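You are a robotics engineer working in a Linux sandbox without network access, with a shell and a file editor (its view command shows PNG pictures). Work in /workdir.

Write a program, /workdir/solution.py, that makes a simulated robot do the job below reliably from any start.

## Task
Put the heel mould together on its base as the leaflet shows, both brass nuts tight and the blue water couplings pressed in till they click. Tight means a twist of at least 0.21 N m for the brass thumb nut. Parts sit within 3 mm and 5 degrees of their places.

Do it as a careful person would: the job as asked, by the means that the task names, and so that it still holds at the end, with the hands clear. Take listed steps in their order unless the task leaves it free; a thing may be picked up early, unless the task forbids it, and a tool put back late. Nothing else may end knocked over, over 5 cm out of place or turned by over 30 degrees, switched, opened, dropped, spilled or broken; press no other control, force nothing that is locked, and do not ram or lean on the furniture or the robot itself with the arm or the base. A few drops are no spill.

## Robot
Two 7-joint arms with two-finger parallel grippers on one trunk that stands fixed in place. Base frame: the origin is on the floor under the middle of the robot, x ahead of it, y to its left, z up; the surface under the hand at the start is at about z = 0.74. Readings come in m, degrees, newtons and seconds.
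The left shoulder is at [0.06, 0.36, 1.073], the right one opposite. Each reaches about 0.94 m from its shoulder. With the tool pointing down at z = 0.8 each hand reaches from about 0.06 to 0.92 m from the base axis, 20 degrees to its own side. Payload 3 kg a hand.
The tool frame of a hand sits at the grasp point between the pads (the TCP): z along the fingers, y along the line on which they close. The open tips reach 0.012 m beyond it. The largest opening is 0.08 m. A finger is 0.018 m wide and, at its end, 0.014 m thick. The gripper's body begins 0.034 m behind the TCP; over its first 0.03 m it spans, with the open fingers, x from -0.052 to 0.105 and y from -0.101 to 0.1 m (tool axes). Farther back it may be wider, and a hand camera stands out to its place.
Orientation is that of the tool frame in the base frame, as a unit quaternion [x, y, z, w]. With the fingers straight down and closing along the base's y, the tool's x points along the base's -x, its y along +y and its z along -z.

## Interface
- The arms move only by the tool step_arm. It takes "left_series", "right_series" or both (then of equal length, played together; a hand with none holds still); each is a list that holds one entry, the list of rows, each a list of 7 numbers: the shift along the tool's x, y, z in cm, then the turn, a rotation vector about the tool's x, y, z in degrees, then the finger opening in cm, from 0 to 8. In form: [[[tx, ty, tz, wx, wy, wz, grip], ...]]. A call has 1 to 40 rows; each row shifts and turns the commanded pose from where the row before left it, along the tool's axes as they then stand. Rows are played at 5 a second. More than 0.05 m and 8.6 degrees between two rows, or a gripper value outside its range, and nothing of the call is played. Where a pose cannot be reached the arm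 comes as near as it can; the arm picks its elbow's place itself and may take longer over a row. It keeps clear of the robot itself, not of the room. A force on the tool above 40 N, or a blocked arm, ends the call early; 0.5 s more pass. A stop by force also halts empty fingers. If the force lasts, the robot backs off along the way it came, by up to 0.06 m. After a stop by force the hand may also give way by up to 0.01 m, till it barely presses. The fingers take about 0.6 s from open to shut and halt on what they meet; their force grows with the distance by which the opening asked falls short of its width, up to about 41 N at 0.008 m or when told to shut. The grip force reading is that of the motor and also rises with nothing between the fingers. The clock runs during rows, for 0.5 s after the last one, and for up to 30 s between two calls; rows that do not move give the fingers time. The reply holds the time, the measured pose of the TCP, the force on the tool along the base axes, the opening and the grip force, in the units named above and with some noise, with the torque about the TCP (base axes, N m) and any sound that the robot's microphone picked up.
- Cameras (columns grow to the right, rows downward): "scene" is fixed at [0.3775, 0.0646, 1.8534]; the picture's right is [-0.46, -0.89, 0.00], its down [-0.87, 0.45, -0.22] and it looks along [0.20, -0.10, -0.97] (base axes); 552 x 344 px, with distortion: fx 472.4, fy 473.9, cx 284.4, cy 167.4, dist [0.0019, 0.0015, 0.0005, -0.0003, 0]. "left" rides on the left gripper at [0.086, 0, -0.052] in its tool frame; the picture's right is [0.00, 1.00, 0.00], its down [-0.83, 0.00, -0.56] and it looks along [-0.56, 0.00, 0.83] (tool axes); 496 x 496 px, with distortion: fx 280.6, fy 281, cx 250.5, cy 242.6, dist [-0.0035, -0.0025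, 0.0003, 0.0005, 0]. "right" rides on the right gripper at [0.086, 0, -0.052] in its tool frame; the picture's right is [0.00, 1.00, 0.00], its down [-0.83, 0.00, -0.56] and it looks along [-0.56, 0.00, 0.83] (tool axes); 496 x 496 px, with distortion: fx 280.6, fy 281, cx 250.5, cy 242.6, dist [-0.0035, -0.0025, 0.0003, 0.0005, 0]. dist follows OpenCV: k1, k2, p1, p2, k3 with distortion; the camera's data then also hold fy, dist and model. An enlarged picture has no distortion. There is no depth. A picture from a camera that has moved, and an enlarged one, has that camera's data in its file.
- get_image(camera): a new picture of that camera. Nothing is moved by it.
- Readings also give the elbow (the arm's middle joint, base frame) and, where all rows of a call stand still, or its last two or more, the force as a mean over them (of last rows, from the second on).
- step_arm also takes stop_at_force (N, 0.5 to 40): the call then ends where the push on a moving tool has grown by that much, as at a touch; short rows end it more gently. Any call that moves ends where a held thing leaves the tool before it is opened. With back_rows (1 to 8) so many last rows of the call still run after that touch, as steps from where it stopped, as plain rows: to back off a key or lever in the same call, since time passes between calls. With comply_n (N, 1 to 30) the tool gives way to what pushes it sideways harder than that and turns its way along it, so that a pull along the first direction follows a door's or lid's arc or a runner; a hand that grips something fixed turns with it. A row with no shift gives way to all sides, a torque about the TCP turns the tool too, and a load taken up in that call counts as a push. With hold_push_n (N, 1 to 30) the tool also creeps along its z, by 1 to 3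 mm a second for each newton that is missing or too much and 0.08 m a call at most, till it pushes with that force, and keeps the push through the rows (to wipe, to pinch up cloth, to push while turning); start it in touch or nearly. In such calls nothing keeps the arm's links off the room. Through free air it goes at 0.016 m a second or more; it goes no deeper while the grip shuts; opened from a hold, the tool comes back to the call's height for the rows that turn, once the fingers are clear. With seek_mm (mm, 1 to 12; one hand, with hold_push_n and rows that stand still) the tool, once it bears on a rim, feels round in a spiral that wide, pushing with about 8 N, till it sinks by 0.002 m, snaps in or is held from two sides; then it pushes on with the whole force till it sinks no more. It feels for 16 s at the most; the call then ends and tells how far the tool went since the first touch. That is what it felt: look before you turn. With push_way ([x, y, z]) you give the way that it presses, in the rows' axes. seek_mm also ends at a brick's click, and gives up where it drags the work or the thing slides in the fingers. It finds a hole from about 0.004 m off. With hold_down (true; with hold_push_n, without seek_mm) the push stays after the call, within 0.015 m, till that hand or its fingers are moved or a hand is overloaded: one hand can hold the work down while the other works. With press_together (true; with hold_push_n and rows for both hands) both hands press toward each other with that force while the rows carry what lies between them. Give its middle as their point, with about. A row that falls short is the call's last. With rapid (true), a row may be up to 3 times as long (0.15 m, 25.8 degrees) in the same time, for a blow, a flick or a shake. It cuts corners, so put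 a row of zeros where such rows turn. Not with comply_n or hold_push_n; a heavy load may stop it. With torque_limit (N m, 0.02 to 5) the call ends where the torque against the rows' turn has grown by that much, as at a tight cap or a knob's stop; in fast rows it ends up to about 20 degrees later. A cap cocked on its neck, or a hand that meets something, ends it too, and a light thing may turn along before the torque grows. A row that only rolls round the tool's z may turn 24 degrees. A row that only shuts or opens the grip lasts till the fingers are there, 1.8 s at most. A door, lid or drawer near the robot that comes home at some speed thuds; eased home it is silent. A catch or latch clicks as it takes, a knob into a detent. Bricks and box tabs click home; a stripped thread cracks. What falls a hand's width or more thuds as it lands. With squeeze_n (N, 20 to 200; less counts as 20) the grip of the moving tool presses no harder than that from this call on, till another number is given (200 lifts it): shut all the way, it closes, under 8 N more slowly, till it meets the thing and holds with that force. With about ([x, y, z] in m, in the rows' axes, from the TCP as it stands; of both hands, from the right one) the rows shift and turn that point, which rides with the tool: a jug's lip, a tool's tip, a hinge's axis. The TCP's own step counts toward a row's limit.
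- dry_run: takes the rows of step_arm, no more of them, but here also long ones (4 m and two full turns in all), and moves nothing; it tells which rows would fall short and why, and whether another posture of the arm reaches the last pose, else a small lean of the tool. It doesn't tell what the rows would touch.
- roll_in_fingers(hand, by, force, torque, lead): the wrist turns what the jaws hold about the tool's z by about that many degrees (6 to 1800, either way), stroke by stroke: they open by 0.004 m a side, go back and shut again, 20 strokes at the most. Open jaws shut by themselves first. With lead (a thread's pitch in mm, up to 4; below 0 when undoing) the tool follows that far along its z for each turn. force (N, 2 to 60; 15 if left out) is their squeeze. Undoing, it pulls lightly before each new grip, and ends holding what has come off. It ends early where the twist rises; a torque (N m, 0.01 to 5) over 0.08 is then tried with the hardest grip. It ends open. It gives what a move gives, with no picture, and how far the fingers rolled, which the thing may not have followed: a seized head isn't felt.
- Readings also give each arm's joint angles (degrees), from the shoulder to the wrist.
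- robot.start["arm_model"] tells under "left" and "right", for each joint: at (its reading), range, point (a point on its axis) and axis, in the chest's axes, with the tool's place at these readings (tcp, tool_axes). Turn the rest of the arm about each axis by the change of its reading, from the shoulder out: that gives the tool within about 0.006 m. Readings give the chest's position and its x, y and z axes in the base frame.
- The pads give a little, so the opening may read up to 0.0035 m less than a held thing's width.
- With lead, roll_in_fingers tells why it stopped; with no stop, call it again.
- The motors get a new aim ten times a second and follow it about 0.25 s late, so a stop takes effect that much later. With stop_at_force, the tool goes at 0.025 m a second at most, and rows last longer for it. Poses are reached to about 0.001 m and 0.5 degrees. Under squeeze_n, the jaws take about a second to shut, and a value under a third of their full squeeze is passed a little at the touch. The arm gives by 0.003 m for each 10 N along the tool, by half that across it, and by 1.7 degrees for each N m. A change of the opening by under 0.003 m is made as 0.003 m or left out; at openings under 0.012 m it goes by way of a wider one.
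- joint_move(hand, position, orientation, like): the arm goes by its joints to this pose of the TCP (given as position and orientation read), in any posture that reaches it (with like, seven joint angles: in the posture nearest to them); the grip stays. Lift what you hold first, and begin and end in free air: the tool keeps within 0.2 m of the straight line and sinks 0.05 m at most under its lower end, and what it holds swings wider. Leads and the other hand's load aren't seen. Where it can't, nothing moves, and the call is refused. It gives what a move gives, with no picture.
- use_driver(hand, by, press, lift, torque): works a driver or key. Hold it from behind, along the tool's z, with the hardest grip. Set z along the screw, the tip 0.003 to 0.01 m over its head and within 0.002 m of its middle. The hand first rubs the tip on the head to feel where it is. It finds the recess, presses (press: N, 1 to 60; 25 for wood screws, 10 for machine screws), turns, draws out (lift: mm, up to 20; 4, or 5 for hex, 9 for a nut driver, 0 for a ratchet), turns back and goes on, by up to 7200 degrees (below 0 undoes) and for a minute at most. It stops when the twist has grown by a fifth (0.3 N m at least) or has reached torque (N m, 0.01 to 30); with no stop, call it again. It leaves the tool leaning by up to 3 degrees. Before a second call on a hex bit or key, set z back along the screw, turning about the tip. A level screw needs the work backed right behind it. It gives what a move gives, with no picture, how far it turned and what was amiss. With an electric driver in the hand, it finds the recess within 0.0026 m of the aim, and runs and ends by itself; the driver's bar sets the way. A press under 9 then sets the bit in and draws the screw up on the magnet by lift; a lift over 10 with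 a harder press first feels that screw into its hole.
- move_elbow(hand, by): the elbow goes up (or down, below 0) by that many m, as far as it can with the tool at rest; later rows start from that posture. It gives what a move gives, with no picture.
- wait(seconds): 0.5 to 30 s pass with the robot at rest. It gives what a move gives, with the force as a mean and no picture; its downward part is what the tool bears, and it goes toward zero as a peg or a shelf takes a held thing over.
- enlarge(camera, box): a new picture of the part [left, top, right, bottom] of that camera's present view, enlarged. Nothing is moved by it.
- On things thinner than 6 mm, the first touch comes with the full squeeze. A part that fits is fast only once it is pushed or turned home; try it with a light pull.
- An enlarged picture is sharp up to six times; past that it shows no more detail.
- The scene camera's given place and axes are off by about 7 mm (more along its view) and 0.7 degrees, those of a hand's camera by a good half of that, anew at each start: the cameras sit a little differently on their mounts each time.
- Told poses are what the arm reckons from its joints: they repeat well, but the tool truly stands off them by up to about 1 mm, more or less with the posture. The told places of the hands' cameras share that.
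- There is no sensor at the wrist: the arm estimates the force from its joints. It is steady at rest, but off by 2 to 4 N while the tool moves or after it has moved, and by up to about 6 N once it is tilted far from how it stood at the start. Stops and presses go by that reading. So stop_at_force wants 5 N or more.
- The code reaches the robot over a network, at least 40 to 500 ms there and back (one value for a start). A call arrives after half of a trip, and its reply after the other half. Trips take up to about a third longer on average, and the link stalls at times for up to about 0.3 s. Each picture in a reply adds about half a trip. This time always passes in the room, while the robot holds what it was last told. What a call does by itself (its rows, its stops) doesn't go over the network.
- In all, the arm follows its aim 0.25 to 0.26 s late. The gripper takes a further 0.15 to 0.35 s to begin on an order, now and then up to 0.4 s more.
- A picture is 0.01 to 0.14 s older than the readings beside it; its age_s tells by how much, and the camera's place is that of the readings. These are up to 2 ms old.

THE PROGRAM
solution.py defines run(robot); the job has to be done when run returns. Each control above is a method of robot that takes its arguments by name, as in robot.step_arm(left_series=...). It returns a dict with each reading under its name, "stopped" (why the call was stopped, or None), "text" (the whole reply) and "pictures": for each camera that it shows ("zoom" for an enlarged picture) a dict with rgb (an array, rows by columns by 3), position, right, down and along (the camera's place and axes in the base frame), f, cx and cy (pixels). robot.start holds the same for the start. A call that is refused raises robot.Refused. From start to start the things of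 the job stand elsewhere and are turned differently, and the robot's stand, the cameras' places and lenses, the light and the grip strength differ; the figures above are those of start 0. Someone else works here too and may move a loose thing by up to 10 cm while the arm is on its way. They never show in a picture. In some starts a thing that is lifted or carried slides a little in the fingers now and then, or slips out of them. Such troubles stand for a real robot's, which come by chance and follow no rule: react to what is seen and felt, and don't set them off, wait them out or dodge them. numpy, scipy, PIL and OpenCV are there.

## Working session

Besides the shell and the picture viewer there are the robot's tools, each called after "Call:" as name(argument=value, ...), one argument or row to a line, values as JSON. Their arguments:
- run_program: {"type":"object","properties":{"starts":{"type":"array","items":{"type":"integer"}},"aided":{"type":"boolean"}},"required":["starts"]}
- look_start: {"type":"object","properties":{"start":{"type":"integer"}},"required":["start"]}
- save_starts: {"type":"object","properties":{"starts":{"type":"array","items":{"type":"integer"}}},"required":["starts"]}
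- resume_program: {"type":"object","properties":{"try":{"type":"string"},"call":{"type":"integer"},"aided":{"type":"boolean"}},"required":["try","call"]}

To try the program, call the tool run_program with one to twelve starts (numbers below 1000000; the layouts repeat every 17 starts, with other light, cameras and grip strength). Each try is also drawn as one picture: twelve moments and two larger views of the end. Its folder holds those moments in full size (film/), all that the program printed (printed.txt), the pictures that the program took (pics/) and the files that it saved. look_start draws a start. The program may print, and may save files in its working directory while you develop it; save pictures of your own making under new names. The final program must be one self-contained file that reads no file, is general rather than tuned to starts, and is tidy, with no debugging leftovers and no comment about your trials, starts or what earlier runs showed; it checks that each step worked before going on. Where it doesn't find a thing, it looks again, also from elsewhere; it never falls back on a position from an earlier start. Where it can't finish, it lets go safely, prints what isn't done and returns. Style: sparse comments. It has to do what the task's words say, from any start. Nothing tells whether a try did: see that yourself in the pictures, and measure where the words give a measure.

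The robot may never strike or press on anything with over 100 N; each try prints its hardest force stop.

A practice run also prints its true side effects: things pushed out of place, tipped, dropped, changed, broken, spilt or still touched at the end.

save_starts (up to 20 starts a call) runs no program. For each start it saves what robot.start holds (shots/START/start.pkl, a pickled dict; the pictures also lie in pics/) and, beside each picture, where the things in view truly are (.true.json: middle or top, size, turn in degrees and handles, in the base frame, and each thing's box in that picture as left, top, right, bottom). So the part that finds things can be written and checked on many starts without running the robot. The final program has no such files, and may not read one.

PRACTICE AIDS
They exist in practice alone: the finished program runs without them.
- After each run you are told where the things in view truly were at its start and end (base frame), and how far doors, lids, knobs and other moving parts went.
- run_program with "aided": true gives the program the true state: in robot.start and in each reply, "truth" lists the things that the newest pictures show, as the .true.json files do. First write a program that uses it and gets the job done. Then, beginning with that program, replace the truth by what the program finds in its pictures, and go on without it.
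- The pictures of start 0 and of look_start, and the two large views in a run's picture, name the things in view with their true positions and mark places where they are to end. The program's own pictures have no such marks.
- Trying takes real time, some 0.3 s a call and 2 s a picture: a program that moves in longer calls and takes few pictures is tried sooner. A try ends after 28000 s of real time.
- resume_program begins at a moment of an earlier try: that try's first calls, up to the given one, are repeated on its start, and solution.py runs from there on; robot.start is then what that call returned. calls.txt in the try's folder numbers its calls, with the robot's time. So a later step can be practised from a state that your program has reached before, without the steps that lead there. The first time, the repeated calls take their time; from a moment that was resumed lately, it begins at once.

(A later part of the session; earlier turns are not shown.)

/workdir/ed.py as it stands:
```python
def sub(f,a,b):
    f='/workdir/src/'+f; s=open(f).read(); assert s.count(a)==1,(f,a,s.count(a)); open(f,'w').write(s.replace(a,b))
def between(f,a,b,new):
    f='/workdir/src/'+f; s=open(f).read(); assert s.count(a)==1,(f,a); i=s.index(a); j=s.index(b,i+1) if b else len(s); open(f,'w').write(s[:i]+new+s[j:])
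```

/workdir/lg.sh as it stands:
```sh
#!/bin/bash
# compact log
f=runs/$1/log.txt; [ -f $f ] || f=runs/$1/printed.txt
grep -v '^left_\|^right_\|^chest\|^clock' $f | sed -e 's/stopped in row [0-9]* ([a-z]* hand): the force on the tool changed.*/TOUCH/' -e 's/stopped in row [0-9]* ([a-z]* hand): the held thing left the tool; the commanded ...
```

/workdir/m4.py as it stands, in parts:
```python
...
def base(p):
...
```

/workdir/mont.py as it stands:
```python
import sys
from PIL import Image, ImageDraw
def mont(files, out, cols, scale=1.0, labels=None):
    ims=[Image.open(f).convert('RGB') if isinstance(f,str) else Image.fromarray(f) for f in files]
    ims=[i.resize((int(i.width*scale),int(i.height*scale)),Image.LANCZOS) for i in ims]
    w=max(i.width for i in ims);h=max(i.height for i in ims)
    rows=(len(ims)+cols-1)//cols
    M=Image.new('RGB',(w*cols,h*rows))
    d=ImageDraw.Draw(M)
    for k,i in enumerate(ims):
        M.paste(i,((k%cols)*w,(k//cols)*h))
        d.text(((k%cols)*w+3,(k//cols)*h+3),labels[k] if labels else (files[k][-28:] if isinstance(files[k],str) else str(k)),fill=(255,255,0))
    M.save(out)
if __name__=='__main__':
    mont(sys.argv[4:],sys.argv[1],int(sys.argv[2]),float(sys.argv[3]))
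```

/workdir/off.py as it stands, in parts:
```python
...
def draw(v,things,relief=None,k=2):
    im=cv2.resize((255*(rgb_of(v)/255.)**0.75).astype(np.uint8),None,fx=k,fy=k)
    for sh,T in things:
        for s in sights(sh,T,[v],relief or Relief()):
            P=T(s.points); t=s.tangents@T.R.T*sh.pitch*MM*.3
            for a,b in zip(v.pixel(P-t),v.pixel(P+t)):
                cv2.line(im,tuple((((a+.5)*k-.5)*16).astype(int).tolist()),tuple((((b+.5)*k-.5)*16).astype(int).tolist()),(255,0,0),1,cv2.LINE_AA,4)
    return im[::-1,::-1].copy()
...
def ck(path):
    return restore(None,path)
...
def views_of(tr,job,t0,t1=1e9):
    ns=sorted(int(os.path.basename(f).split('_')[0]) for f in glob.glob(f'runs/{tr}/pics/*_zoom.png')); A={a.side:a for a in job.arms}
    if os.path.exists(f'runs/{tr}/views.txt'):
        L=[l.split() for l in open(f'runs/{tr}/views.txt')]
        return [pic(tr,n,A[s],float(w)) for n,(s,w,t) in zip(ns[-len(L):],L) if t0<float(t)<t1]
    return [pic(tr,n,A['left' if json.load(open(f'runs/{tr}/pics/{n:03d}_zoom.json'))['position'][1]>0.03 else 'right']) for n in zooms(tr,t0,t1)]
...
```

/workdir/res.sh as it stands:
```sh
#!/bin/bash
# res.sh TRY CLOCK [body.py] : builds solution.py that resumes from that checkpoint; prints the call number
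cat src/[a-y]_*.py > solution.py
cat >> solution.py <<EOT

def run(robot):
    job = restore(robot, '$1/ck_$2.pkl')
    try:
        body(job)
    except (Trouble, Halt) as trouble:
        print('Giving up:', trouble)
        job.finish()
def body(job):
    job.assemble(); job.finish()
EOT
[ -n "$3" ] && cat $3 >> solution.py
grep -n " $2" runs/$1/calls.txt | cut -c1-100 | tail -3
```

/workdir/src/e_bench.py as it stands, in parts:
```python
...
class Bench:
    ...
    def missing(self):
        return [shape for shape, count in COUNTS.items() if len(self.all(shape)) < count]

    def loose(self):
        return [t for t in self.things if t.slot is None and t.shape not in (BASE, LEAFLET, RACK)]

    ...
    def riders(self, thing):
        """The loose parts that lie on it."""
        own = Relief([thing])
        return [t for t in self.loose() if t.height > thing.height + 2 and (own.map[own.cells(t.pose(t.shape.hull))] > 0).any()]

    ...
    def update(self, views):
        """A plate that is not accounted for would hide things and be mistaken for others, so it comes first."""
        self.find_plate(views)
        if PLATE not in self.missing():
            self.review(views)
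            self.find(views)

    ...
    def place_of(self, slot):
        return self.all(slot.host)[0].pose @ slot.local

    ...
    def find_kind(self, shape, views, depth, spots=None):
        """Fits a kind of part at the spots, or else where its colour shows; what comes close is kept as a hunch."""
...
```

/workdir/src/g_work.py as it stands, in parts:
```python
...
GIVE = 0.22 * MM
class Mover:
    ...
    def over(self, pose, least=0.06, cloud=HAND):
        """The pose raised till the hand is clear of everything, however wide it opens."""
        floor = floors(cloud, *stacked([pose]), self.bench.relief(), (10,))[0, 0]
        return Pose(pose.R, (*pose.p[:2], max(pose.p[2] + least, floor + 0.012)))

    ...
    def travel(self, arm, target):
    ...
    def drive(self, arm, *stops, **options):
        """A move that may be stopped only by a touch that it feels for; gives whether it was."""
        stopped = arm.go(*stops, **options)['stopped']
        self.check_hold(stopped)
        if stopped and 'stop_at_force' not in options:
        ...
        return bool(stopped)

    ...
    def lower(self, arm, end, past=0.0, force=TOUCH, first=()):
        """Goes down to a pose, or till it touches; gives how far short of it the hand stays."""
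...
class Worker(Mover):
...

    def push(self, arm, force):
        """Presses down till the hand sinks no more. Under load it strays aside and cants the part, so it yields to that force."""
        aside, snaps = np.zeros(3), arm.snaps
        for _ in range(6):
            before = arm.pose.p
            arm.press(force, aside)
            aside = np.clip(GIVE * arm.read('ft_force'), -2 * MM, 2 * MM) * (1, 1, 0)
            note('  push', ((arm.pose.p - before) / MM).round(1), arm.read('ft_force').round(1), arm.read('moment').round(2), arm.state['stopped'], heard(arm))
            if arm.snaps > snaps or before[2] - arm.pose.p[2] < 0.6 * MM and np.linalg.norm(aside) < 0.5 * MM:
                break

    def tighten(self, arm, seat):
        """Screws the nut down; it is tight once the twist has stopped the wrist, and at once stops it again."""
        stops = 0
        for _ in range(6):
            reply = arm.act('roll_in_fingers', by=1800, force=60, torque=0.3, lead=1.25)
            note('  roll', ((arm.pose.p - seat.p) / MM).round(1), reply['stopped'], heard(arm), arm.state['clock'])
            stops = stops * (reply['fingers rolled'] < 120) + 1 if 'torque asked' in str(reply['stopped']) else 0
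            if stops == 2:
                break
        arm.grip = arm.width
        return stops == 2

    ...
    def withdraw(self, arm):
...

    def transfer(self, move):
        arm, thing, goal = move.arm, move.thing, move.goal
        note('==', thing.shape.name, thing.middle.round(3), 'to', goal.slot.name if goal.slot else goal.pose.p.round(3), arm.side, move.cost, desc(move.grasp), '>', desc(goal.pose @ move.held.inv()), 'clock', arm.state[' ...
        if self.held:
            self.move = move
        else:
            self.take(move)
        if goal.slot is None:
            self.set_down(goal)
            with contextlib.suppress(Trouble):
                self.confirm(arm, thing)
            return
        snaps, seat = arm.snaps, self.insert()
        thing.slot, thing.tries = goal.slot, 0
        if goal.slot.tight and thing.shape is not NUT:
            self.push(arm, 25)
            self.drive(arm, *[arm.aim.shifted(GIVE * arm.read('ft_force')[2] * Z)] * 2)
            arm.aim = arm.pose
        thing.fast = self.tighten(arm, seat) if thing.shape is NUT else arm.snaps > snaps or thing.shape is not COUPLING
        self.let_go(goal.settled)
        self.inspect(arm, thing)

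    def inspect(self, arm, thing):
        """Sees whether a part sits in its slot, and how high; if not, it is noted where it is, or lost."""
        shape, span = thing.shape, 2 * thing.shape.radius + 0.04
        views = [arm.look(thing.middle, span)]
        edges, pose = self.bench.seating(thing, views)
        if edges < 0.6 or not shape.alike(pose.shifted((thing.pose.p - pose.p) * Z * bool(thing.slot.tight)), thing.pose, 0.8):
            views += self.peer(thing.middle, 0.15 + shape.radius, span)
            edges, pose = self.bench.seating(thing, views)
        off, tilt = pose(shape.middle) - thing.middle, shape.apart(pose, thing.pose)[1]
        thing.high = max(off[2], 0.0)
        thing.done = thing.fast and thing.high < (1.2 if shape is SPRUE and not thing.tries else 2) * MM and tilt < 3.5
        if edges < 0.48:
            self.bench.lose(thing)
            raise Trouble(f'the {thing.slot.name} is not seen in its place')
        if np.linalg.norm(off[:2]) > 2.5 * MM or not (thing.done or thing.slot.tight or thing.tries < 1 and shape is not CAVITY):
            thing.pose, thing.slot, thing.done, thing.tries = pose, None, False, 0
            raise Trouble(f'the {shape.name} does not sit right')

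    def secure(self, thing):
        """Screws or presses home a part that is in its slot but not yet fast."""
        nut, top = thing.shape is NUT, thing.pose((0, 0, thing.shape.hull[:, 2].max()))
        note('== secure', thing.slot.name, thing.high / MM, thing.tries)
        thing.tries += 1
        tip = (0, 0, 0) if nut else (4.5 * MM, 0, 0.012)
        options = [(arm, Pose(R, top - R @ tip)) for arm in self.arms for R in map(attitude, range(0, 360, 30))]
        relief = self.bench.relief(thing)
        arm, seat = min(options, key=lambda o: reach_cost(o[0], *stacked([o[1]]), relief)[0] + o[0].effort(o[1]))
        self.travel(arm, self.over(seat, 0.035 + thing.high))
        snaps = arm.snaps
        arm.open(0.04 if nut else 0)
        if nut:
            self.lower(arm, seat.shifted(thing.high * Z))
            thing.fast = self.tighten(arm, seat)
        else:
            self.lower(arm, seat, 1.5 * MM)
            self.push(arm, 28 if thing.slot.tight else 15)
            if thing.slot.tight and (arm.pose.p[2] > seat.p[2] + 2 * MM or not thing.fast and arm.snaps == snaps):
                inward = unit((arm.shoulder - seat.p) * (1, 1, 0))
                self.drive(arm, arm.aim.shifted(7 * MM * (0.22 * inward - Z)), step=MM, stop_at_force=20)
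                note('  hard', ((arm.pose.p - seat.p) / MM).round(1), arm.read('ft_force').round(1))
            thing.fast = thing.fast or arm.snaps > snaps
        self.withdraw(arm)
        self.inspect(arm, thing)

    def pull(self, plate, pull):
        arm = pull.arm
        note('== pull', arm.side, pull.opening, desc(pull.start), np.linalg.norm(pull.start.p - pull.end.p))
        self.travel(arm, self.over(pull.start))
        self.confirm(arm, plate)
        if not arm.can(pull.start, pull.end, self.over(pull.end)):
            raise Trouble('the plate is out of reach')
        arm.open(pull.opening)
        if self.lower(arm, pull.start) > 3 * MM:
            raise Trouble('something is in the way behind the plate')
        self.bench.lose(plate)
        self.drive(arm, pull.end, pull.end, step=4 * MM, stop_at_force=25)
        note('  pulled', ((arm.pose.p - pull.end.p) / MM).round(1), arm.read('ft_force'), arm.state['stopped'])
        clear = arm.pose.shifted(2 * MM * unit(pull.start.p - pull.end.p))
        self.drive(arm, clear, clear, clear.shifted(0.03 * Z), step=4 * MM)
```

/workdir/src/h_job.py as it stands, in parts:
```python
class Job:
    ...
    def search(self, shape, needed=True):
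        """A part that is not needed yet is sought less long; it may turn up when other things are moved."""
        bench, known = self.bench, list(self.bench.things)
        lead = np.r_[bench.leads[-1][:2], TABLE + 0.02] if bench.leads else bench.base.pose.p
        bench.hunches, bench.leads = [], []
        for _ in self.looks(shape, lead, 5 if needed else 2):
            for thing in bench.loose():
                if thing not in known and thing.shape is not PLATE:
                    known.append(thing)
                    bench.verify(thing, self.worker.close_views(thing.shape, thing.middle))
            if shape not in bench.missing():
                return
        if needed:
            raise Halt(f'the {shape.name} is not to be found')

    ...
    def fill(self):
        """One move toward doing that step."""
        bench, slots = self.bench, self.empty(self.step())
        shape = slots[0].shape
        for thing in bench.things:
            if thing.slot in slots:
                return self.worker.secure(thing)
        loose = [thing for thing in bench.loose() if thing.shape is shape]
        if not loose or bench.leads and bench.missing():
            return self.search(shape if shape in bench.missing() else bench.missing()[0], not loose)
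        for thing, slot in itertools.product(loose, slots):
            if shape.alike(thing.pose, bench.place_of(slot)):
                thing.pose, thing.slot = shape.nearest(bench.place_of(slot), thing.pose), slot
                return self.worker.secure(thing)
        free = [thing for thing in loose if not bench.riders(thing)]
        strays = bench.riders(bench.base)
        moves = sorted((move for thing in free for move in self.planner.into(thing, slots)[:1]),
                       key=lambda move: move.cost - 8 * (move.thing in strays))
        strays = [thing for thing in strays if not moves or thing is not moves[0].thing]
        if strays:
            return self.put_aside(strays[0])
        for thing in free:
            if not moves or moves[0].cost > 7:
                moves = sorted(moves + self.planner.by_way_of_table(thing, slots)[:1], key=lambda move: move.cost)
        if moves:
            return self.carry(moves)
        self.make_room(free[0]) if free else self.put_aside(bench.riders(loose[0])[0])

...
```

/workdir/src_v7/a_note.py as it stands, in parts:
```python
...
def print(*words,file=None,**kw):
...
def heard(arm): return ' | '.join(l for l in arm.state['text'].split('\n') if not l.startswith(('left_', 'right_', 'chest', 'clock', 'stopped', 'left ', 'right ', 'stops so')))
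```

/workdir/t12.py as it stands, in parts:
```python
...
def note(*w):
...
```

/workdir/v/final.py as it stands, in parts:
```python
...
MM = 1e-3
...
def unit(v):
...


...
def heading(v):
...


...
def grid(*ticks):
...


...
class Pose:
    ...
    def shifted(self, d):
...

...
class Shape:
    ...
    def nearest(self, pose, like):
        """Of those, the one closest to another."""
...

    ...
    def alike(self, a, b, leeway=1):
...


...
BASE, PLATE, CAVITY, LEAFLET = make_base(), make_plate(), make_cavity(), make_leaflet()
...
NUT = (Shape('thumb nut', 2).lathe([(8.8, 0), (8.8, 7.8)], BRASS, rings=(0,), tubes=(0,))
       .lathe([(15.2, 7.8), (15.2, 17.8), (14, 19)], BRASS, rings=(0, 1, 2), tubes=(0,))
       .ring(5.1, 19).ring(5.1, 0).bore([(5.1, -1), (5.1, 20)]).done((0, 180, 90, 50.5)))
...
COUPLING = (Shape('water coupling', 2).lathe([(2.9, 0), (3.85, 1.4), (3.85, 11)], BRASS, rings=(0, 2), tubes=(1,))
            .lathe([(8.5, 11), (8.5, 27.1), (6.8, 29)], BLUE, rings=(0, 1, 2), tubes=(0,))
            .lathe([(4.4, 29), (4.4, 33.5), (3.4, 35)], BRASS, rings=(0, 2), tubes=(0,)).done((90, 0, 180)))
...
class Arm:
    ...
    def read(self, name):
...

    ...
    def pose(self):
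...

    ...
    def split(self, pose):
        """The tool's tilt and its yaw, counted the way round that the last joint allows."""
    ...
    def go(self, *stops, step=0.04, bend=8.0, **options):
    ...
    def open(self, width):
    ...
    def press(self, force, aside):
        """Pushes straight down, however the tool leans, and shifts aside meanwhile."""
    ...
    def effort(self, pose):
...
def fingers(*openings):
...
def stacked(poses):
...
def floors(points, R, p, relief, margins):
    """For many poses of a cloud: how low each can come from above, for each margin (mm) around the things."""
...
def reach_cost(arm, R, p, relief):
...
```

```bash
cd /workdir && cat > e11.py <<'EOF'
def body(job):
    arm = job.arms[0]
    arm.state.update({k: v for k, v in arm.robot.start.items() if k != 'pictures'})
    def show(tag):
        note(tag, ((arm.pose.p - P0.p) / MM).round(1), arm.read('ft_force').round(1), arm.read('moment').round(2), arm.state['clock'], str(arm.state['stopped'])[:60])
    arm.aim = arm.pose; arm.grip = 0; P0 = arm.pose
    arm.press(1, np.zeros(3)); show('eased')
    for trial in range(16):
        for _ in range(2): arm.go(*[P0.shifted(0.012 * Z + (trial % 4) * 2 * MM * Y * -1)] * 3)
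        arm.go(P0.shifted(-5 * MM * Z + (trial % 4) * 2 * MM * Y * -1), step=2 * MM, stop_at_force=10)
        aside, strayed = np.zeros(3), np.zeros(3)
        for _ in range(6):
            before = arm.pose.p
            arm.press(28, aside); strayed += aside
            if arm.state['stopped']: show('STOP in push')
            aside = np.clip(GIVE * arm.read('ft_force'), -2 * MM, 2 * MM) * (1, 1, 0)
            if before[2] - arm.pose.p[2] < 0.6 * MM and np.linalg.norm(aside) < 0.5 * MM: break
        show('pushed')
        arm.press(1, -strayed); show('  eased')
EOF
./res.sh 035_start86 767.3 e11.py
```

```text
373:373 767.3 s step_arm
```

Call:
resume_program(
  try="035_start86",
  call=382,
)

```text
start 86: the program ran to its end; ended at 1059 s after 139 calls; force stops 7, the hardest at 54 N; side effects: mould half is still touched; picture: runs/038_start86/film.png
truly, at the start (base frame, m): mould cover plate middle [0.826, 0.101, 0.748], turned -90.0 degrees; core pin middle [0.575, 0.068, 0.758], turned -100.0 degrees; cavity block middle [0.489, 0.31, 0.766], turned -134.0 degrees; cavity block middle [0.775, 0.305, 0.766], turned 63.0 degrees; brass locking block middle [0.5, 0.233, 0.761], turned -124.0 degrees; seat core middle [0.602, 0.322, 0.748], turned -170.0 degrees; guide pillar middle [0.807, 0.419, 0.792], turned -74.0 degrees; copper sprue bush middle [0.751, 0.193, 0.756], turned -45.0 degrees; core pin middle [0.473, 0.046, 0.758], turned 115.0 degrees; cavity block middle [0.47, -0.025, 0.766], turned 83.0 degrees; cavity block middle [0.903, -0.254, 0.766], turned 97.0 degrees; brass locking block middle [0.608, 0.019, 0.761], turned 119.0 degrees; seat core middle [0.601, -0.102, 0.748], turned -89.0 degrees; guide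 pillar middle [0.826, -0.116, 0.792], turned -103.0 degrees; copper sprue bush middle [0.563, -0.246, 0.756], turned 158.0 degrees; brass thumb nut middle [0.585, 0.219, 0.749], turned 100.0 degrees
truly, at the end (base frame, m): mould cover plate middle [0.416, -0.322, 0.748], turned -75.0 degrees; cavity block middle [0.685, 0.123, 0.786], turned -90.0 degrees; cavity block middle [0.685, 0.088, 0.786], turned 90.0 degrees; brass locking block middle [0.685, 0.174, 0.781], turned -90.0 degrees; seat core middle [0.602, 0.322, 0.748], turned -170.0 degrees; guide pillar middle [0.807, 0.419, 0.792], turned -74.0 degrees; copper sprue bush middle [0.392, -0.12, 0.756], turned 134.0 degrees; cavity block middle [0.685, 0.152, 0.786], turned 90.0 degrees; cavity block middle [0.685, 0.059, 0.786], turned -90.0 degrees; brass locking block middle [0.608, 0.019, 0.761], turned 119.0 degrees; seat core middle [0.601, -0.102, 0.748], turned -89.0 degrees; copper sprue bush middle [0.563, -0.246, 0.756], turned 158.0 degrees; brass thumb nut middle [0.585, 0.219, 0.749], turned 100.0 degrees; water coupling middle [0.495, 0.134, 0.748], turned -23.0 degrees; brass thumb nut middle [0.497, -0.16, 0.749], turned 23.0 degrees; water coupling middle [0.395, 0.148, 0.748], turned -89.0 degrees
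```

```bash
cd /workdir && W=130 ./lg.sh 038_start86 | head -50
```

```text
eased [-2.8 0.7 0.9] [-1.5 2.1 0.6] [-0.13 -0.24 0.12] 786.3 None
pushed [0.5 0.6 -0.3] [-1.3 0.2 28.3] [-0.34 0.03 0.09] 800.0 None
 eased [0.3 0.1 0. ] [-1.8 1.4 0.3] [-0.09 -0.12 0.05] 802.1 None
pushed [-0.2 -2.4 0. ] [-1.6 -0.7 27.3] [-0.32 -0.14 0.2 ] 816.0 None
 eased [-0.1 -2.6 1.1] [-2.9 0.6 1.2] [-0.15 -0.31 0.08] 818.0 None
pushed [0.3 -3.9 -0.2] [0.4 0.5 25.6] [-0.4 -0.02 0.01] 831.9 None
 eased [0.4 -4.2 1.2] [-2.8 1.6 0.6] [-0.17 -0.17 0. ] 834.0 None
pushed [-8.4 -4.1 0.1] [-8.3 1.8 25.6] [-0.06 0.26 -0.06] 851.5 None
 eased [-0.7 -5.9 0.2] [-0.8 2.2 1. ] [-0.28 0.05 0.17] 853.0 stopped in row 4 (left hand): the force on the tool passed i
pushed [-0.2 0.1 -0.1] [-1.4 0.4 28.5] [-0.45 0.02 0.13] 866.8 None
 eased [-0.1 -0.2 0.2] [-2.3 2. 0.7] [-0.18 -0.34 0.14] 868.9 None
pushed [0.3 -2.2 0.1] [-0.9 0.4 27.2] [-0.43 0.16 0.14] 882.8 None
 eased [0.6 -2.4 0.9] [-1.1 1.5 1.5] [-0.13 -0.1 0.22] 884.9 None
pushed [-0.3 -3.8 0.1] [-1.6 0.7 28.4] [-0.56 0.23 0.1 ] 899.0 None
 eased [-0.4 -4.1 0.5] [-1.5 2.5 1. ] [-0.34 -0.01 0.17] 901.1 None
STOP in push [-1.9 -4.5 0. ] [-0.6 3.8 4.6] [-0.13 0.18 -0.22] 915.6 stopped in row 6 (left hand): the force on the tool passed i
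pushed [-2. -4.4 -0.1] [-4.1 3.2 27.7] [-0.27 0.34 -0.19] 919.7 None
 eased [1.4 -7.4 0.1] [0. 2.9 2.1] [-0.29 -0.08 0.05] 921.1 stopped in row 3 (left hand): the force on the tool passed i
pushed [-0.1 0.1 -0.1] [-1.1 0.1 28.3] [-0.61 0.08 -0.1 ] 934.9 None
 eased [-0.2 -0.2 0.3] [-1.5 2.2 0.9] [-0.27 0.02 0.04] 936.9 None
pushed [0.6 -1.4 -0.2] [-0.6 0.9 28. ] [-0.4 0.02 0.03] 950.8 None
 eased [0.7 -1.8 0. ] [-2.5 1.7 2.4] [-0.15 -0.06 0.13] 952.9 None
STOP in push [2.8 -5.9 0.1] [-2.9 1.7 2.5] [-0.22 -0.15 -0.12] 961.5 stopped in row 1 (left hand): the force on the tool passed i
pushed [2.1 -6.4 -0.2] [-0.3 0.4 28.4] [-0.38 -0.08 -0.07] 969.7 None
 eased [4. -6.6 0.2] [-6.4 2.8 7.7] [-0.18 -0.29 0.03] 971.7 None
STOP in push [-5.9 -4.1 0.1] [-3.6 2.5 3.2] [-0.19 -0.18 0.06] 989.2 stopped in row 4 (left hand): the force on the tool passed i
pushed [-5.9 -4.1 0.1] [-3.6 2.5 3.2] [-0.19 -0.18 0.06] 989.2 stopped in row 4 (left hand): the force on the tool passed i
 eased [4.3 -7.3 0.1] [-3. 3.1 1.7] [-0.27 -0.22 0.08] 991.3 None
pushed [0. 0.3 -0.4] [-0.9 0.8 27.9] [-0.46 -0.19 0.16] 1005.0 None
 eased [-0.1 -0.2 2.1] [-3.1 1.8 2. ] [-0.17 -0.29 0.06] 1007.1 None
pushed [-0.1 -1.5 -0.1] [-0.8 0.4 27.7] [-0.54 0.02 0.23] 1023.0 None
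 eased [-0.1 -2.6 0. ] [-1.6 3.6 1.4] [-0.37 -0.21 0.02] 1025.0 None
pushed [4.6 -4. 0. ] [0.7 0.7 27.7] [-0.46 -0.06 0.06] 1038.9 None
 eased [1. -4. 0.2] [0.7 1.3 2.2] [-0.02 0. 0.01] 1041.0 None
STOP in push [2. -6.6 0.2] [-2.6 1.2 2.5] [0.03 -0.13 0.05] 1048.5 stopped in row 6 (left hand): the force on the tool passed i
pushed [1.9 -6.5 0.1] [-1. 0.4 27.9] [-0.12 0.03 0.11] 1056.7 None
 eased [1.6 -8.2 0.2] [-1.9 1.7 0.4] [-0.22 -0.18 0.03] 1058.7 None
```

```bash
cd /workdir; for d in runs/026_* runs/028_* runs/029_* runs/032_*; do f=$d/log.txt; [ -f $f ] || continue; awk -v d=$(basename $d) '/^==/{h=$0; sub(/ yaw.*clock/," t",h)} /left the tool|slipped out/{ if (last!=h) print d, substr(h,1,95), "|", (match($0,/\[[^]]*\]/)? substr($0,RSTART,RLENGTH):""); last=h}' $f; done | sed 's/  */ /g'; grep -n "def alike" -A6 src/a_geom.py; grep -n "def apart" -A8 src/a_geom.py
```

```text
026_start71 == cavity block [0.425 0.29 0.766] to cavity block at +47 mm left 2.42 t 606.9 | [0.548 0.177 0.875]
026_start71 == guide pillar [ 0.487 -0.048 0.747] to guide pillar at +96 mm right 9.3 t 1950.7 | [ 0.569 -0.002 0.896]
026_start73 == sprue bush [ 0.563 -0.339 0.756] to sprue bush at +32 mm right 0.78 t 1116.6 | [ 0.588 -0.26 0.881]
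026_start73 == sprue bush [ 0.535 -0.272 0.757] to [ 0.464 -0.008 0.758] right 8.53 t 1206.1 | [ 0.492 -0.136 0.841]
026_start74 == seat core [0.485 0.258 0.749] to seat core at +32 mm left 1.79 t 503.2 | [0.486 0.257 0.878]
026_start74 == sprue bush [0.8 0.24 0.763] to sprue bush at +32 mm left 0.54 t 1156.8 | [0.801 0.239 0.798]
026_start74 == sprue bush [0.805 0.172 0.756] to [0.46 0.01 0.765] left 8.73 t 1185.8 | [0.805 0.173 0.889]
026_start75 == cavity block [ 0.449 -0.073 0.766] to cavity block at -18 mm right 0.84 t 366.2 | [ 0.584 -0.137 0.85 ]
026_start75 == cavity block [ 0.428 -0.063 0.766] to cavity block at +47 mm right 0.91 t 643.3 | [ 0.426 -0.063 0.812]
026_start78 == guide pillar [ 0.775 -0.317 0.792] to guide pillar at -96 mm right 0.1 t 660.5 | [ 0.5 -0.142 0.888]
028_start79 == core pin [ 0.702 -0.079 0.758] to [0.426 0.054 0.74 ] right 3.37 t 211.2 | [ 0.665 -0.062 0.832]
028_start82 == cover plate [0.729 0.106 0.749] to [ 0.348 -0.024 0.74 ] left 2.31 t 256.2 | [0.729 0.107 0.875]
028_start84 == core pin [ 0.578 -0.009 0.758] to core pin at +32 mm left 1.61 t 231.9 | [0.613 0.023 0.832]
028_start84 == guide pillar [ 0.84 -0.217 0.793] to guide pillar at -96 mm right 0.89 t 909.2 | [ 0.84 -0.217 0.858]
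028_start85 == locking block [0.514 0.003 0.761] to locking block at +69 mm left 1.81 t 794.7 | [0.581 0.045 0.88 ]
028_start85 == locking block [0.514 0.004 0.761] to locking block at +69 mm left 1.88 t 1029.9 | [0.508 0.005 0.861]
028_start85 == locking block [ 0.529 -0.044 0.747] to [0.493 0.004 0.747] left 53.51 t 1067.0 | [ 0.53 -0.043 0.784]
028_start85 == locking block [ 0.534 -0.042 0.747] to [0.493 0.003 0.747] left 53.99 t 1113.8 | [0.516 0.004 0.828]
028_start85 == locking block [0.514 0.004 0.747] to [0.493 0.004 0.747] right 53.49 t 1421.8 | [0.514 0.004 0.828]
028_start85 == locking block [0.514 0.005 0.747] to [0.496 0.015 0.747] right 53.52 t 1864.3 | [0.514 0.004 0.828]
028_start85 == locking block [0.514 0.004 0.747] to [0.496 0.015 0.747] right 53.51 t 2662.0 | [0.515 0.004 0.794]
028_start85 == locking block [0.474 0.05 0.747] to [0.454 0.057 0.747] left 53.83 t 2880.7 | [0.476 0.049 0.776]
029_start87 == core pin [0.444 0.002 0.758] to core pin at -32 mm left 2.09 t 284.2 | 
029_start87 == locking block [0.821 0.298 0.761] to locking block at -69 mm left 3.58 t 618.7 | [0.824 0.303 0.864]
029_start87 == sprue bush [0.926 0.409 0.757] to sprue bush at +32 mm left 3.6 t 1533.3 | [0.924 0.408 0.892]
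029_start88 == locking block [0.47 0.127 0.761] to locking block at +69 mm left 2.42 t 550.8 | [0.476 0.128 0.8 ]
029_start88 == seat core [0.579 0.038 0.749] to seat core at +32 mm left 0.3 t 681.2 | [0.58 0.037 0.787]
029_start88 == seat core [0.573 0.039 0.748] to seat core at +32 mm left 0.34 t 714.2 | [0.572 0.039 0.789]
029_start88 == guide pillar [ 0.834 -0.254 0.793] to guide pillar at -96 mm right 0.66 t 825.8 | [ 0.641 -0.09 0.909]
029_start88 == guide pillar [ 0.459 -0.037 0.747] to [ 0.499 -0.06 0.741] right 9.73 t 1358.8 | [ 0.456 -0.037 0.852]
029_start88 == guide pillar [ 0.495 -0.005 0.747] to [ 0.493 -0.036 0.741] left 7.56 t 2014.1 | [ 0.495 -0.007 0.78 ]
029_start89 == seat core [0.524 0.25 0.749] to seat core at -32 mm left 1.17 t 674.5 | [0.606 0.134 0.868]
029_start89 == cover plate [0.396 0.258 0.748] to cover plate right 2.72 t 840.2 | [0.396 0.26 0.88 ]
029_start91 == sprue bush [ 0.6 -0.065 0.757] to sprue bush at -32 mm right 0.54 t 1308.1 | [ 0.6 -0.065 0.881]
029_start91 == sprue bush [ 0.608 -0.043 0.752] to [0.452 0.017 0.751] right 7.58 t 1444.4 | [ 0.458 -0.002 0.836]
029_start94 == seat core [0.589 0.182 0.749] to seat core at -32 mm left 1.2 t 803.8 | [0.589 0.183 0.884]
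029_start94 == water coupling [0.746 0.296 0.748] to [ 0.449 -0.017 0.749] left 4.64 t 1674.7 | [0.575 0.125 0.879]
032_start102 == cover plate [0.731 0.011 0.748] to [ 0.322 -0.242 0.74 ] left 4.0 t 265.8 | [ 0.535 -0.109 0.88 ]
032_start102 == locking block [ 0.701 -0.194 0.761] to [0.492 0.008 0.74 ] right 2.95 t 916.6 | [0.49 0.009 0.86 ]
032_start95 == cavity block [ 0.532 -0.04 0.766] to cavity block at +18 mm right 0.37 t 347.4 | [ 0.535 -0.041 0.816]
032_start95 == thumb nut [0.793 0.296 0.75 ] to thumb nut at +128 mm left 0.06 t 879.0 | [0.635 0.081 0.874]
032_start98 == core pin [0.623 0.379 0.758] to core pin at +32 mm left 1.86 t 162.2 | 
032_start98 == cavity block [ 0.48 -0.128 0.766] to cavity block at -47 mm right 0.92 t 344.0 | [ 0.494 -0.116 0.879]
032_start98 == guide pillar [0.674 0.305 0.793] to guide pillar at +96 mm left 0.09 t 654.3 | [0.522 0.171 0.908]
032_start99 == thumb nut [0.527 0.263 0.749] to thumb nut at +128 mm left 0.93 t 903.5 | [0.527 0.264 0.882]
032_start99 == sprue bush [ 0.796 -0.149 0.757] to sprue bush at -32 mm right 0.46 t 1446.9 | [ 0.734 -0.082 0.896]
234:    def alike(self, a, b, leeway=1):
235-        shift, turned = self.apart(a, b)
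236-        return shift < 2.5 * leeway and turned < 4 * leeway
229:    def apart(self, a, b):
230-        """How far two poses differ, in mm and degrees."""
231-        a = self.nearest(a, b)
232-        return np.linalg.norm(a(self.middle) - b(self.middle)) / MM, np.degrees(np.linalg.norm(rotvec(a.R @ b.R.T)))
233-
234-    def alike(self, a, b, leeway=1):
235-        shift, turned = self.apart(a, b)
236-        return shift < 2.5 * leeway and turned < 4 * leeway
```

```bash
cd /workdir && cp -r src src_v8 && cat > /tmp/e.py <<'EOF'
from ed import *
g='src/g_work.py'
between(g, '    def push(self, arm, force):', '    def tighten(', '''    def push(self, arm, force):
        """Presses down till the hand sinks no more. Under load it strays aside and cants the part, so it yields to that force;
        gives how far it has yielded."""
        shifts, snaps = [np.zeros(3)], arm.snaps
        for _ in range(6):
            before = arm.pose.p
            arm.press(force, shifts[-1])
            shifts.append(np.clip(GIVE * arm.read('ft_force'), -2 * MM, 2 * MM) * (1, 1, 0))
            note('  push', ((arm.pose.p - before) / MM).round(1), arm.read('ft_force').round(1), arm.read('moment').round(2), arm.state['stopped'], heard(arm))
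            if arm.snaps > snaps or before[2] - arm.pose.p[2] < 0.6 * MM and np.linalg.norm(shifts[-1]) < 0.5 * MM:
                break
        return sum(shifts[:-1])

''')
sub(g, '''            self.push(arm, 25)
            self.drive(arm, *[arm.aim.shifted(GIVE * arm.read('ft_force')[2] * Z)] * 2)
            arm.aim = arm.pose
''', '''            arm.press(1, -self.push(arm, 25))
            note('  eased', ((arm.pose.p - seat.p) / MM).round(1), arm.read('ft_force').round(1), arm.state['stopped'])
''')
sub(g, "            thing.pose, thing.slot, thing.done, thing.tries = pose, None, False, 0\n", "            thing.pose, thing.slot, thing.done = pose, None, False\n")
between(g, '    def secure(self, thing):', '    def pull(', '''    def secure(self, thing):
        """Screws or presses home a part that is in its slot but not known to be fast."""
        nut, tight, top = thing.shape is NUT, thing.slot.tight, thing.pose((0, 0, thing.shape.hull[:, 2].max()))
        note('== secure', thing.slot.name, thing.high / MM, thing.tries)
        tip, relief = (0, 0, 0) if nut else (4.5 * MM, 0, 0.012), self.bench.relief(thing)
        seats = [Pose(R, top - R @ tip) for R in map(attitude, range(0, 360, 30))]
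        R, p = stacked(seats)
        hindered = np.clip(floors(fingers(0.04 * nut), R, p, relief, (1,))[:, 0] - p[:, 2], 0, None) / MM
        options = [(cost + arm.effort(seat), arm, seat) for arm in self.arms
                   for seat, cost in zip(seats, hindered + reach_cost(arm, R, p, relief))]
        _, arm, seat = min(options, key=lambda option: option[0])
        self.travel(arm, self.over(seat, 0.035 + thing.high))
        thing.tries += 1
        if nut:
            arm.open(0.04)
            self.lower(arm, seat.shifted(thing.high * Z))
            thing.fast = self.tighten(arm, seat)
            self.withdraw(arm)
        elif tight or thing.high > 2 * MM:
            snaps = arm.snaps
            arm.open(0)
            self.lower(arm, seat, 1.5 * MM)
            yielded = self.push(arm, 28 if tight else 15)
            if tight and (arm.pose.p[2] > seat.p[2] + 2 * MM or not thing.fast and arm.snaps == snaps):
                inward = unit((arm.shoulder - seat.p) * (1, 1, 0))
                self.drive(arm, arm.aim.shifted(7 * MM * (0.22 * inward - Z)), step=MM, stop_at_force=20)
                note('  hard', ((arm.pose.p - seat.p) / MM).round(1), arm.read('ft_force').round(1))
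            arm.press(1, -yielded)
            thing.fast = thing.fast or arm.snaps > snaps
            self.withdraw(arm)
        self.inspect(arm, thing)

''')
h='src/h_job.py'
sub(h, '''        loose = [thing for thing in bench.loose() if thing.shape is shape]
        if not loose or bench.leads and bench.missing():
''', '''        loose, strays = [thing for thing in bench.loose() if thing.shape is shape], bench.riders(bench.base)
        if not loose + strays or bench.leads and bench.missing():
''')
sub(h, '''            if shape.alike(thing.pose, bench.place_of(slot)):
                thing.pose, thing.slot = shape.nearest(bench.place_of(slot), thing.pose), slot
''', '''            if shape.alike(thing.pose, bench.place_of(slot)) and not thing.tries:
                thing.pose, thing.slot = shape.nearest(bench.place_of(slot), thing.pose), slot
                thing.fast = shape not in (NUT, COUPLING)
''')
sub(h, '''        strays = bench.riders(bench.base)
        moves = sorted(''', '''        moves = sorted(''')
sub(h, '''            if shape not in bench.missing():
                return
        if needed:''', '''            if shape not in bench.missing() or bench.riders(bench.base):
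                return
        if needed:''')
EOF
PYTHONPATH=. python3 /tmp/e.py; W=140 ./lg.sh 035_start102 | awk '/ck_660.7/{p=1} p' | head -60
```

```text
CK ck_660.7.pkl real 923
 unwind right True 40.6 [44. -46. -52. 135. -35. 79. 30.]
 review core pin [0.57 0.55]
 review cavity block [0.44 0.3 ]
 no cavity block [0.7343 -0.1899 0.766 ] 0 0.32 0.12 -3.35 0.07 1
 no cavity block [0.713 -0.1766 0.766 ] 0 0.45 0.05 -3.65 0.08 1
 elbow right 26.36
 elbow now 13.18 [-0.3 0.7 0.8]
 review cavity block [0.55 0.47 0.45]
 socket cavity block [0.635 0.023 0.76 ] None None 0 0 -9
 no cavity block [0.5359 -0.01 0.767 ] 90 0.39 0.99 3.53 0.44 0
 no cavity block [0.6534 0.1868 0.766 ] 0 0.26 0.36 -3.57 0.11 0
found cavity block [0.7268 -0.0166 0.7545] 89 0.53 0.92 5.89 0.06 1
found cavity block [0.5492 -0.0144 0.7544] 90 0.53 0.92 4.9 0.15 1
 STOP stopped in row 8 (right hand): the force on the tool passed its limit at 40 N (the readings are from after the stop); the commanded po
 verify cavity block [0.726 -0.022 0.754] 0.11 0.01 -12.73 5.02 2.1
 review core pin [0.32]
 no cavity block [0.4724 -0.2 0.7846] 92 0.37 0.99 2.67 0.0 1
 no cavity block [0.4699 -0.2005 0.7834] 88 0.38 0.99 2.64 0.0 1
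 no cavity block [0.4698 -0.2007 0.7832] 92 0.35 0.98 2.25 0.0 1
 no cavity block [0.5297 -0.1729 0.767 ] 89 0.32 0.57 -2.26 0.19 1
 no cavity block [0.5297 -0.1729 0.767 ] 89 0.32 0.57 -2.26 0.19 1
 no cavity block [0.5257 -0.1769 0.7659] 179 0.25 0.61 -3.0 0.21 1
found cavity block [0.5512 -0.0272 0.7545] 90 0.63 0.95 7.84 0.0 0
 no cavity block [0.6517 0.3386 0.7545] 89 0.68 0.98 5.39 0.92 0
 no cavity block [0.4638 0.2942 0.766 ] 0 0.35 0.97 2.54 0.17 0
 no cavity block [0.4455 0.3133 0.766 ] 0 0.18 0.5 -2.3 0.22 0
 elbow left 22.1
 elbow now 9.42 [-0.6 1. -0.9]
 elbow right 27.46
 elbow now 7.56 [0.1 0.1 0.3]
 verify cavity block [0.552 -0.025 0.755] 0.07 0.05 -12.38 2.21 0.05
hunch cavity block [0.549 -0.014 0.754] 3.8
 no cavity block [0.626 0.027 0.7864] 89 0.0 0.5 -1.0 0.0 1
 elbow left 20.41
 elbow now 14.54 [0.1 -0.2 -0.3]
 elbow right 20.86
 elbow now 15.0 [0.1 0. 0.1]
 review thumb nut [0.58 0.6 0.57]
 review thumb nut [0.54 0.52 0.54]
 review core pin [0.35 0.19 0.2 ]
gone core pin [0.635 0.037 0.764]
 no cavity block [0.833 -0.5821 0.766 ] 0 0.28 0.96 2.09 0.3 0
 no cavity block [0.6739 -0.4965 0.766 ] 179 0.21 0.98 0.37 0.45 0
 no cavity block [0.8282 -0.6053 0.766 ] 0 0.25 0.84 0.11 0.0 0
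 no cavity block [0.7018 -0.5264 0.766 ] 0 0.19 0.87 -0.74 0.39 0
 no core pin [0.7999 -0.4466 0.758 ] 0 0.28 0.78 -0.04 0.31 0
 no core pin [0.8023 -0.5244 0.758 ] 0 0.25 0.81 -0.2 0.27 0
 no cavity block [0.5298 -0.417 0.767 ] 89 0.21 0.59 -3.86 0.08 1
 no core pin [0.8095 -0.5313 0.748 ] 90 0.37 0.81 0.65 0.27 1
 no core pin [0.8076 -0.4514 0.748 ] 90 0.37 0.79 0.64 0.38 1
hunch cavity block [0.472 -0.2 0.785] 0.59
 no cavity block [0.3134 -0.124 0.766 ] 0 0.12 0.91 -1.6 0.09 0
 no cavity block [0.3571 -0.2798 0.7791] 92 0.34 0.95 1.78 0.52 1
hunch cavity block [0.57 -0.006 0.752] 0.21
found cavity block [0.6208 -0.0549 0.7977] 1 0.72 0.97 5.64 0.87 1
 no cavity block [0.5353 -0.0653 0.766 ] 179 0.17 0.68 -3.82 0.1 1
 no cavity block [0.5305 -0.1251 0.7535] 89 0.13 0.66 -4.08 0.0 1
 no core pin [0.5442 -0.0982 0.7531] 90 0.25 0.89 -0.6 0.0 1
 verify cavity block [0.617 -0.053 0.797] 0.41 0.78 2.33 4.27 4.46Traceback (most recent call last):
  File "/tmp/e.py", line 3, in <module>
    between(g, '    def push(self, arm, force):', '    def tighten(', '''    def push(self, arm, force):
    ~~~~~~~^^^^^^^^^^^^^^^^^^^^^^^^^^^^^^^^^^^^^^^^^^^^^^^^^^^^^^^^^^^^^^^^^^^^^^^^^^^^^^^^^^^^^^^^^^^^^
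            """Presses down till the hand sinks no more. Under load it strays aside and cants the part, so it yields to that force;
            ^^^^^^^^^^^^^^^^^^^^^^^^^^^^^^^^^^^^^^^^^^^^^^^^^^^^^^^^^^^^^^^^^^^^^^^^^^^^^^^^^^^^^^^^^^^^^^^^^^^^^^^^^^^^^^^^^^^^^^^
    ...<10 lines>...
    
    
    ''')
    ^^^^
  File "/workdir/ed.py", line 4, in between
    f='/workdir/src/'+f; s=open(f).read(); assert s.count(a)==1,(f,a); i=s.index(a); j=s.index(b,i+1) if b else len(s); open(f,'w').write(s[:i]+new+s[j:])
                           ~~~~^^^
FileNotFoundError: [Errno 2] No such file or directory: '/workdir/src/src/g_work.py'
```

```bash
cd /workdir && sed -i "s#'src/g_work.py'#'g_work.py'#; s#'src/h_job.py'#'h_job.py'#" /tmp/e.py && PYTHONPATH=. python3 /tmp/e.py; cat > t30.py <<'EOF'
from off import *
tr='035_start102'; job=ck(tr+'/ck_660.7.pkl'); B=job.bench
print(B.missing(), B.leads, B.base.pose.p, heading(B.base.pose.R[:,0]))
print([l.split()[0][0]+l.split()[2] for l in open(f'runs/{tr}/views.txt') if 660<float(l.split()[2])<760])
V=views_of(tr,job,660.8,735)
ims=[draw(v,[(t.shape,t.pose) for t in B.things if t.slot],k=1) for v in V[:8]]
cv2.imwrite('v/a.png',np.vstack([np.hstack([cv2.resize(i,(400,400)) for i in (ims+[ims[0]*0]*8)[k:k+4]]) for k in (0,4)])[...,::-1])
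EOF
python3 t30.py
```

```text
[<off.Shape object at 0x7f0f054a6210>] [array([ 0.62221583, -0.01248094,  0.88149599])] [0.63466003 0.00480472 0.74      ] -0.0076246608512924845
['r675.6', 'r680.9', 'r714.2', 'r723.0', 'r728.1', 'r746.9', 'r755.9']
```

View /workdir/v/a.png

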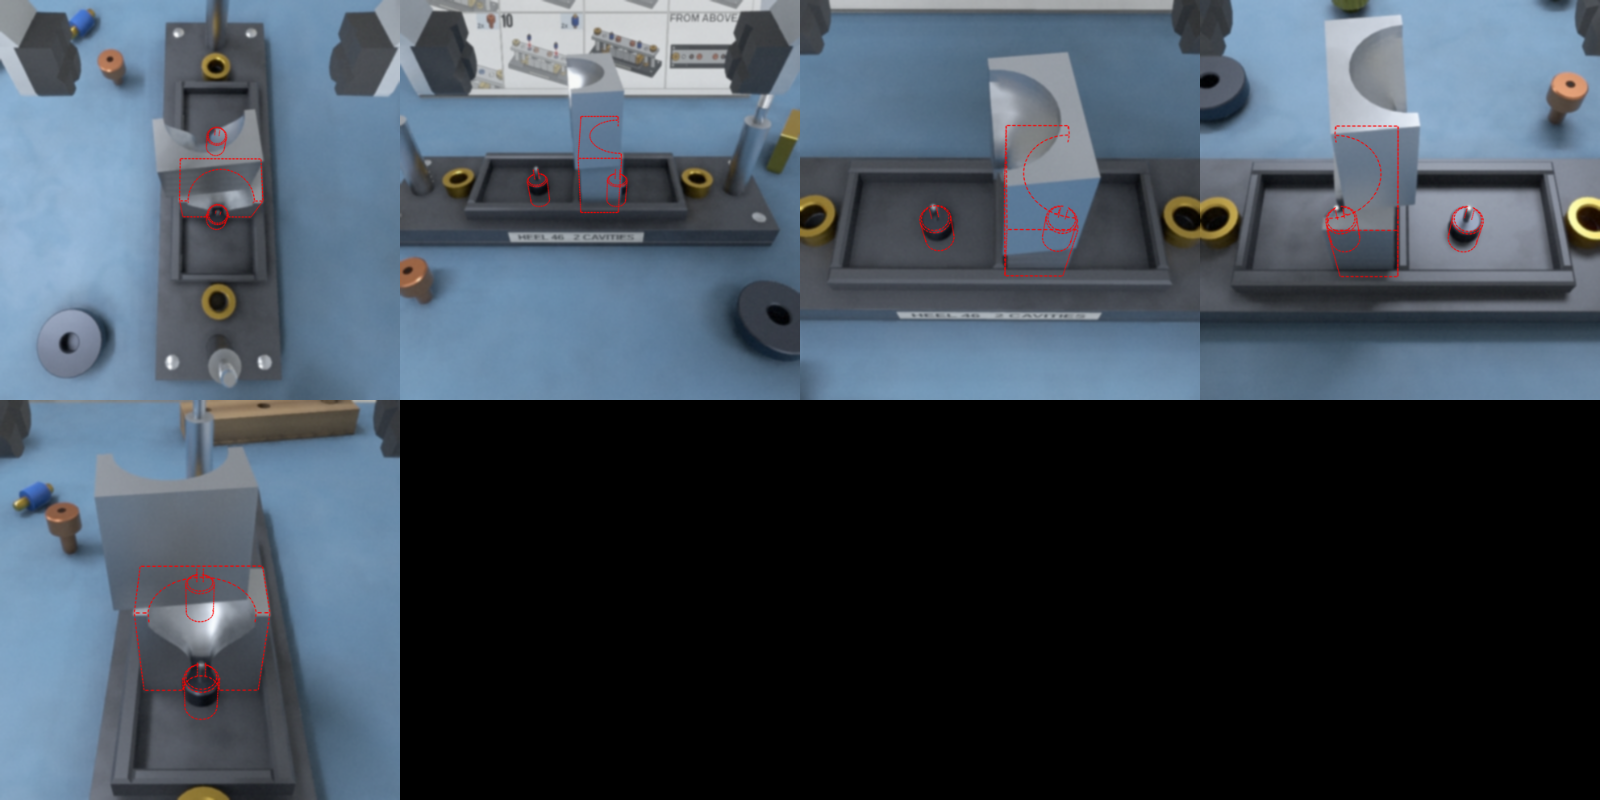

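```bash
cd /workdir && cat > t30.py <<'EOF'
from off import *
tr='035_start102'; job=ck(tr+'/ck_660.7.pkl'); B=job.bench; base=B.base.pose
V=views_of(tr,job,660.8,735); n=len(B.things)
for name,views,spots,depth in (('lead',V[:2],[B.leads[0][:2]],1),('lead',V[:2],[B.leads[0][:2]],2),('grid',V[2:],base(grid((-0.036, 0, 0.036), 0 + np.array((-0.034, 0, 0.034)), [0]))[:, :2],1),('blobs',V[2:],None,1)):
    t=time.time(); B.find_kind(CAVITY,views,depth,spots); print(name,depth,round(time.time()-t,1)); del B.things[n:]
EOF
python3 t30.py
```

```text
found cavity block [ 0.6243 -0.0085  0.8384] 0 0.9 0.99 14.6 0.51 1
lead 1 20.3
found cavity block [ 0.6243 -0.0085  0.8384] 0 0.9 0.99 14.6 0.51 2
lead 2 48.6
found cavity block [ 0.6246 -0.0087  0.8382] 0 0.89 1.0 14.0 0.25 1
found cavity block [ 0.6246 -0.0087  0.8382] 0 0.89 1.0 14.0 0.25 1
found cavity block [ 0.6246 -0.0087  0.8382] 0 0.89 1.0 14.0 0.25 1
found cavity block [ 0.6246 -0.0087  0.8382] 0 0.89 1.0 13.99 0.25 1
grid 1 287.6
found cavity block [ 0.7268 -0.0166  0.7545] 89 0.53 0.92 5.89 0.06 1
found cavity block [ 0.5492 -0.0144  0.7544] 90 0.53 0.92 4.9 0.15 1
blobs 1 6.2
```

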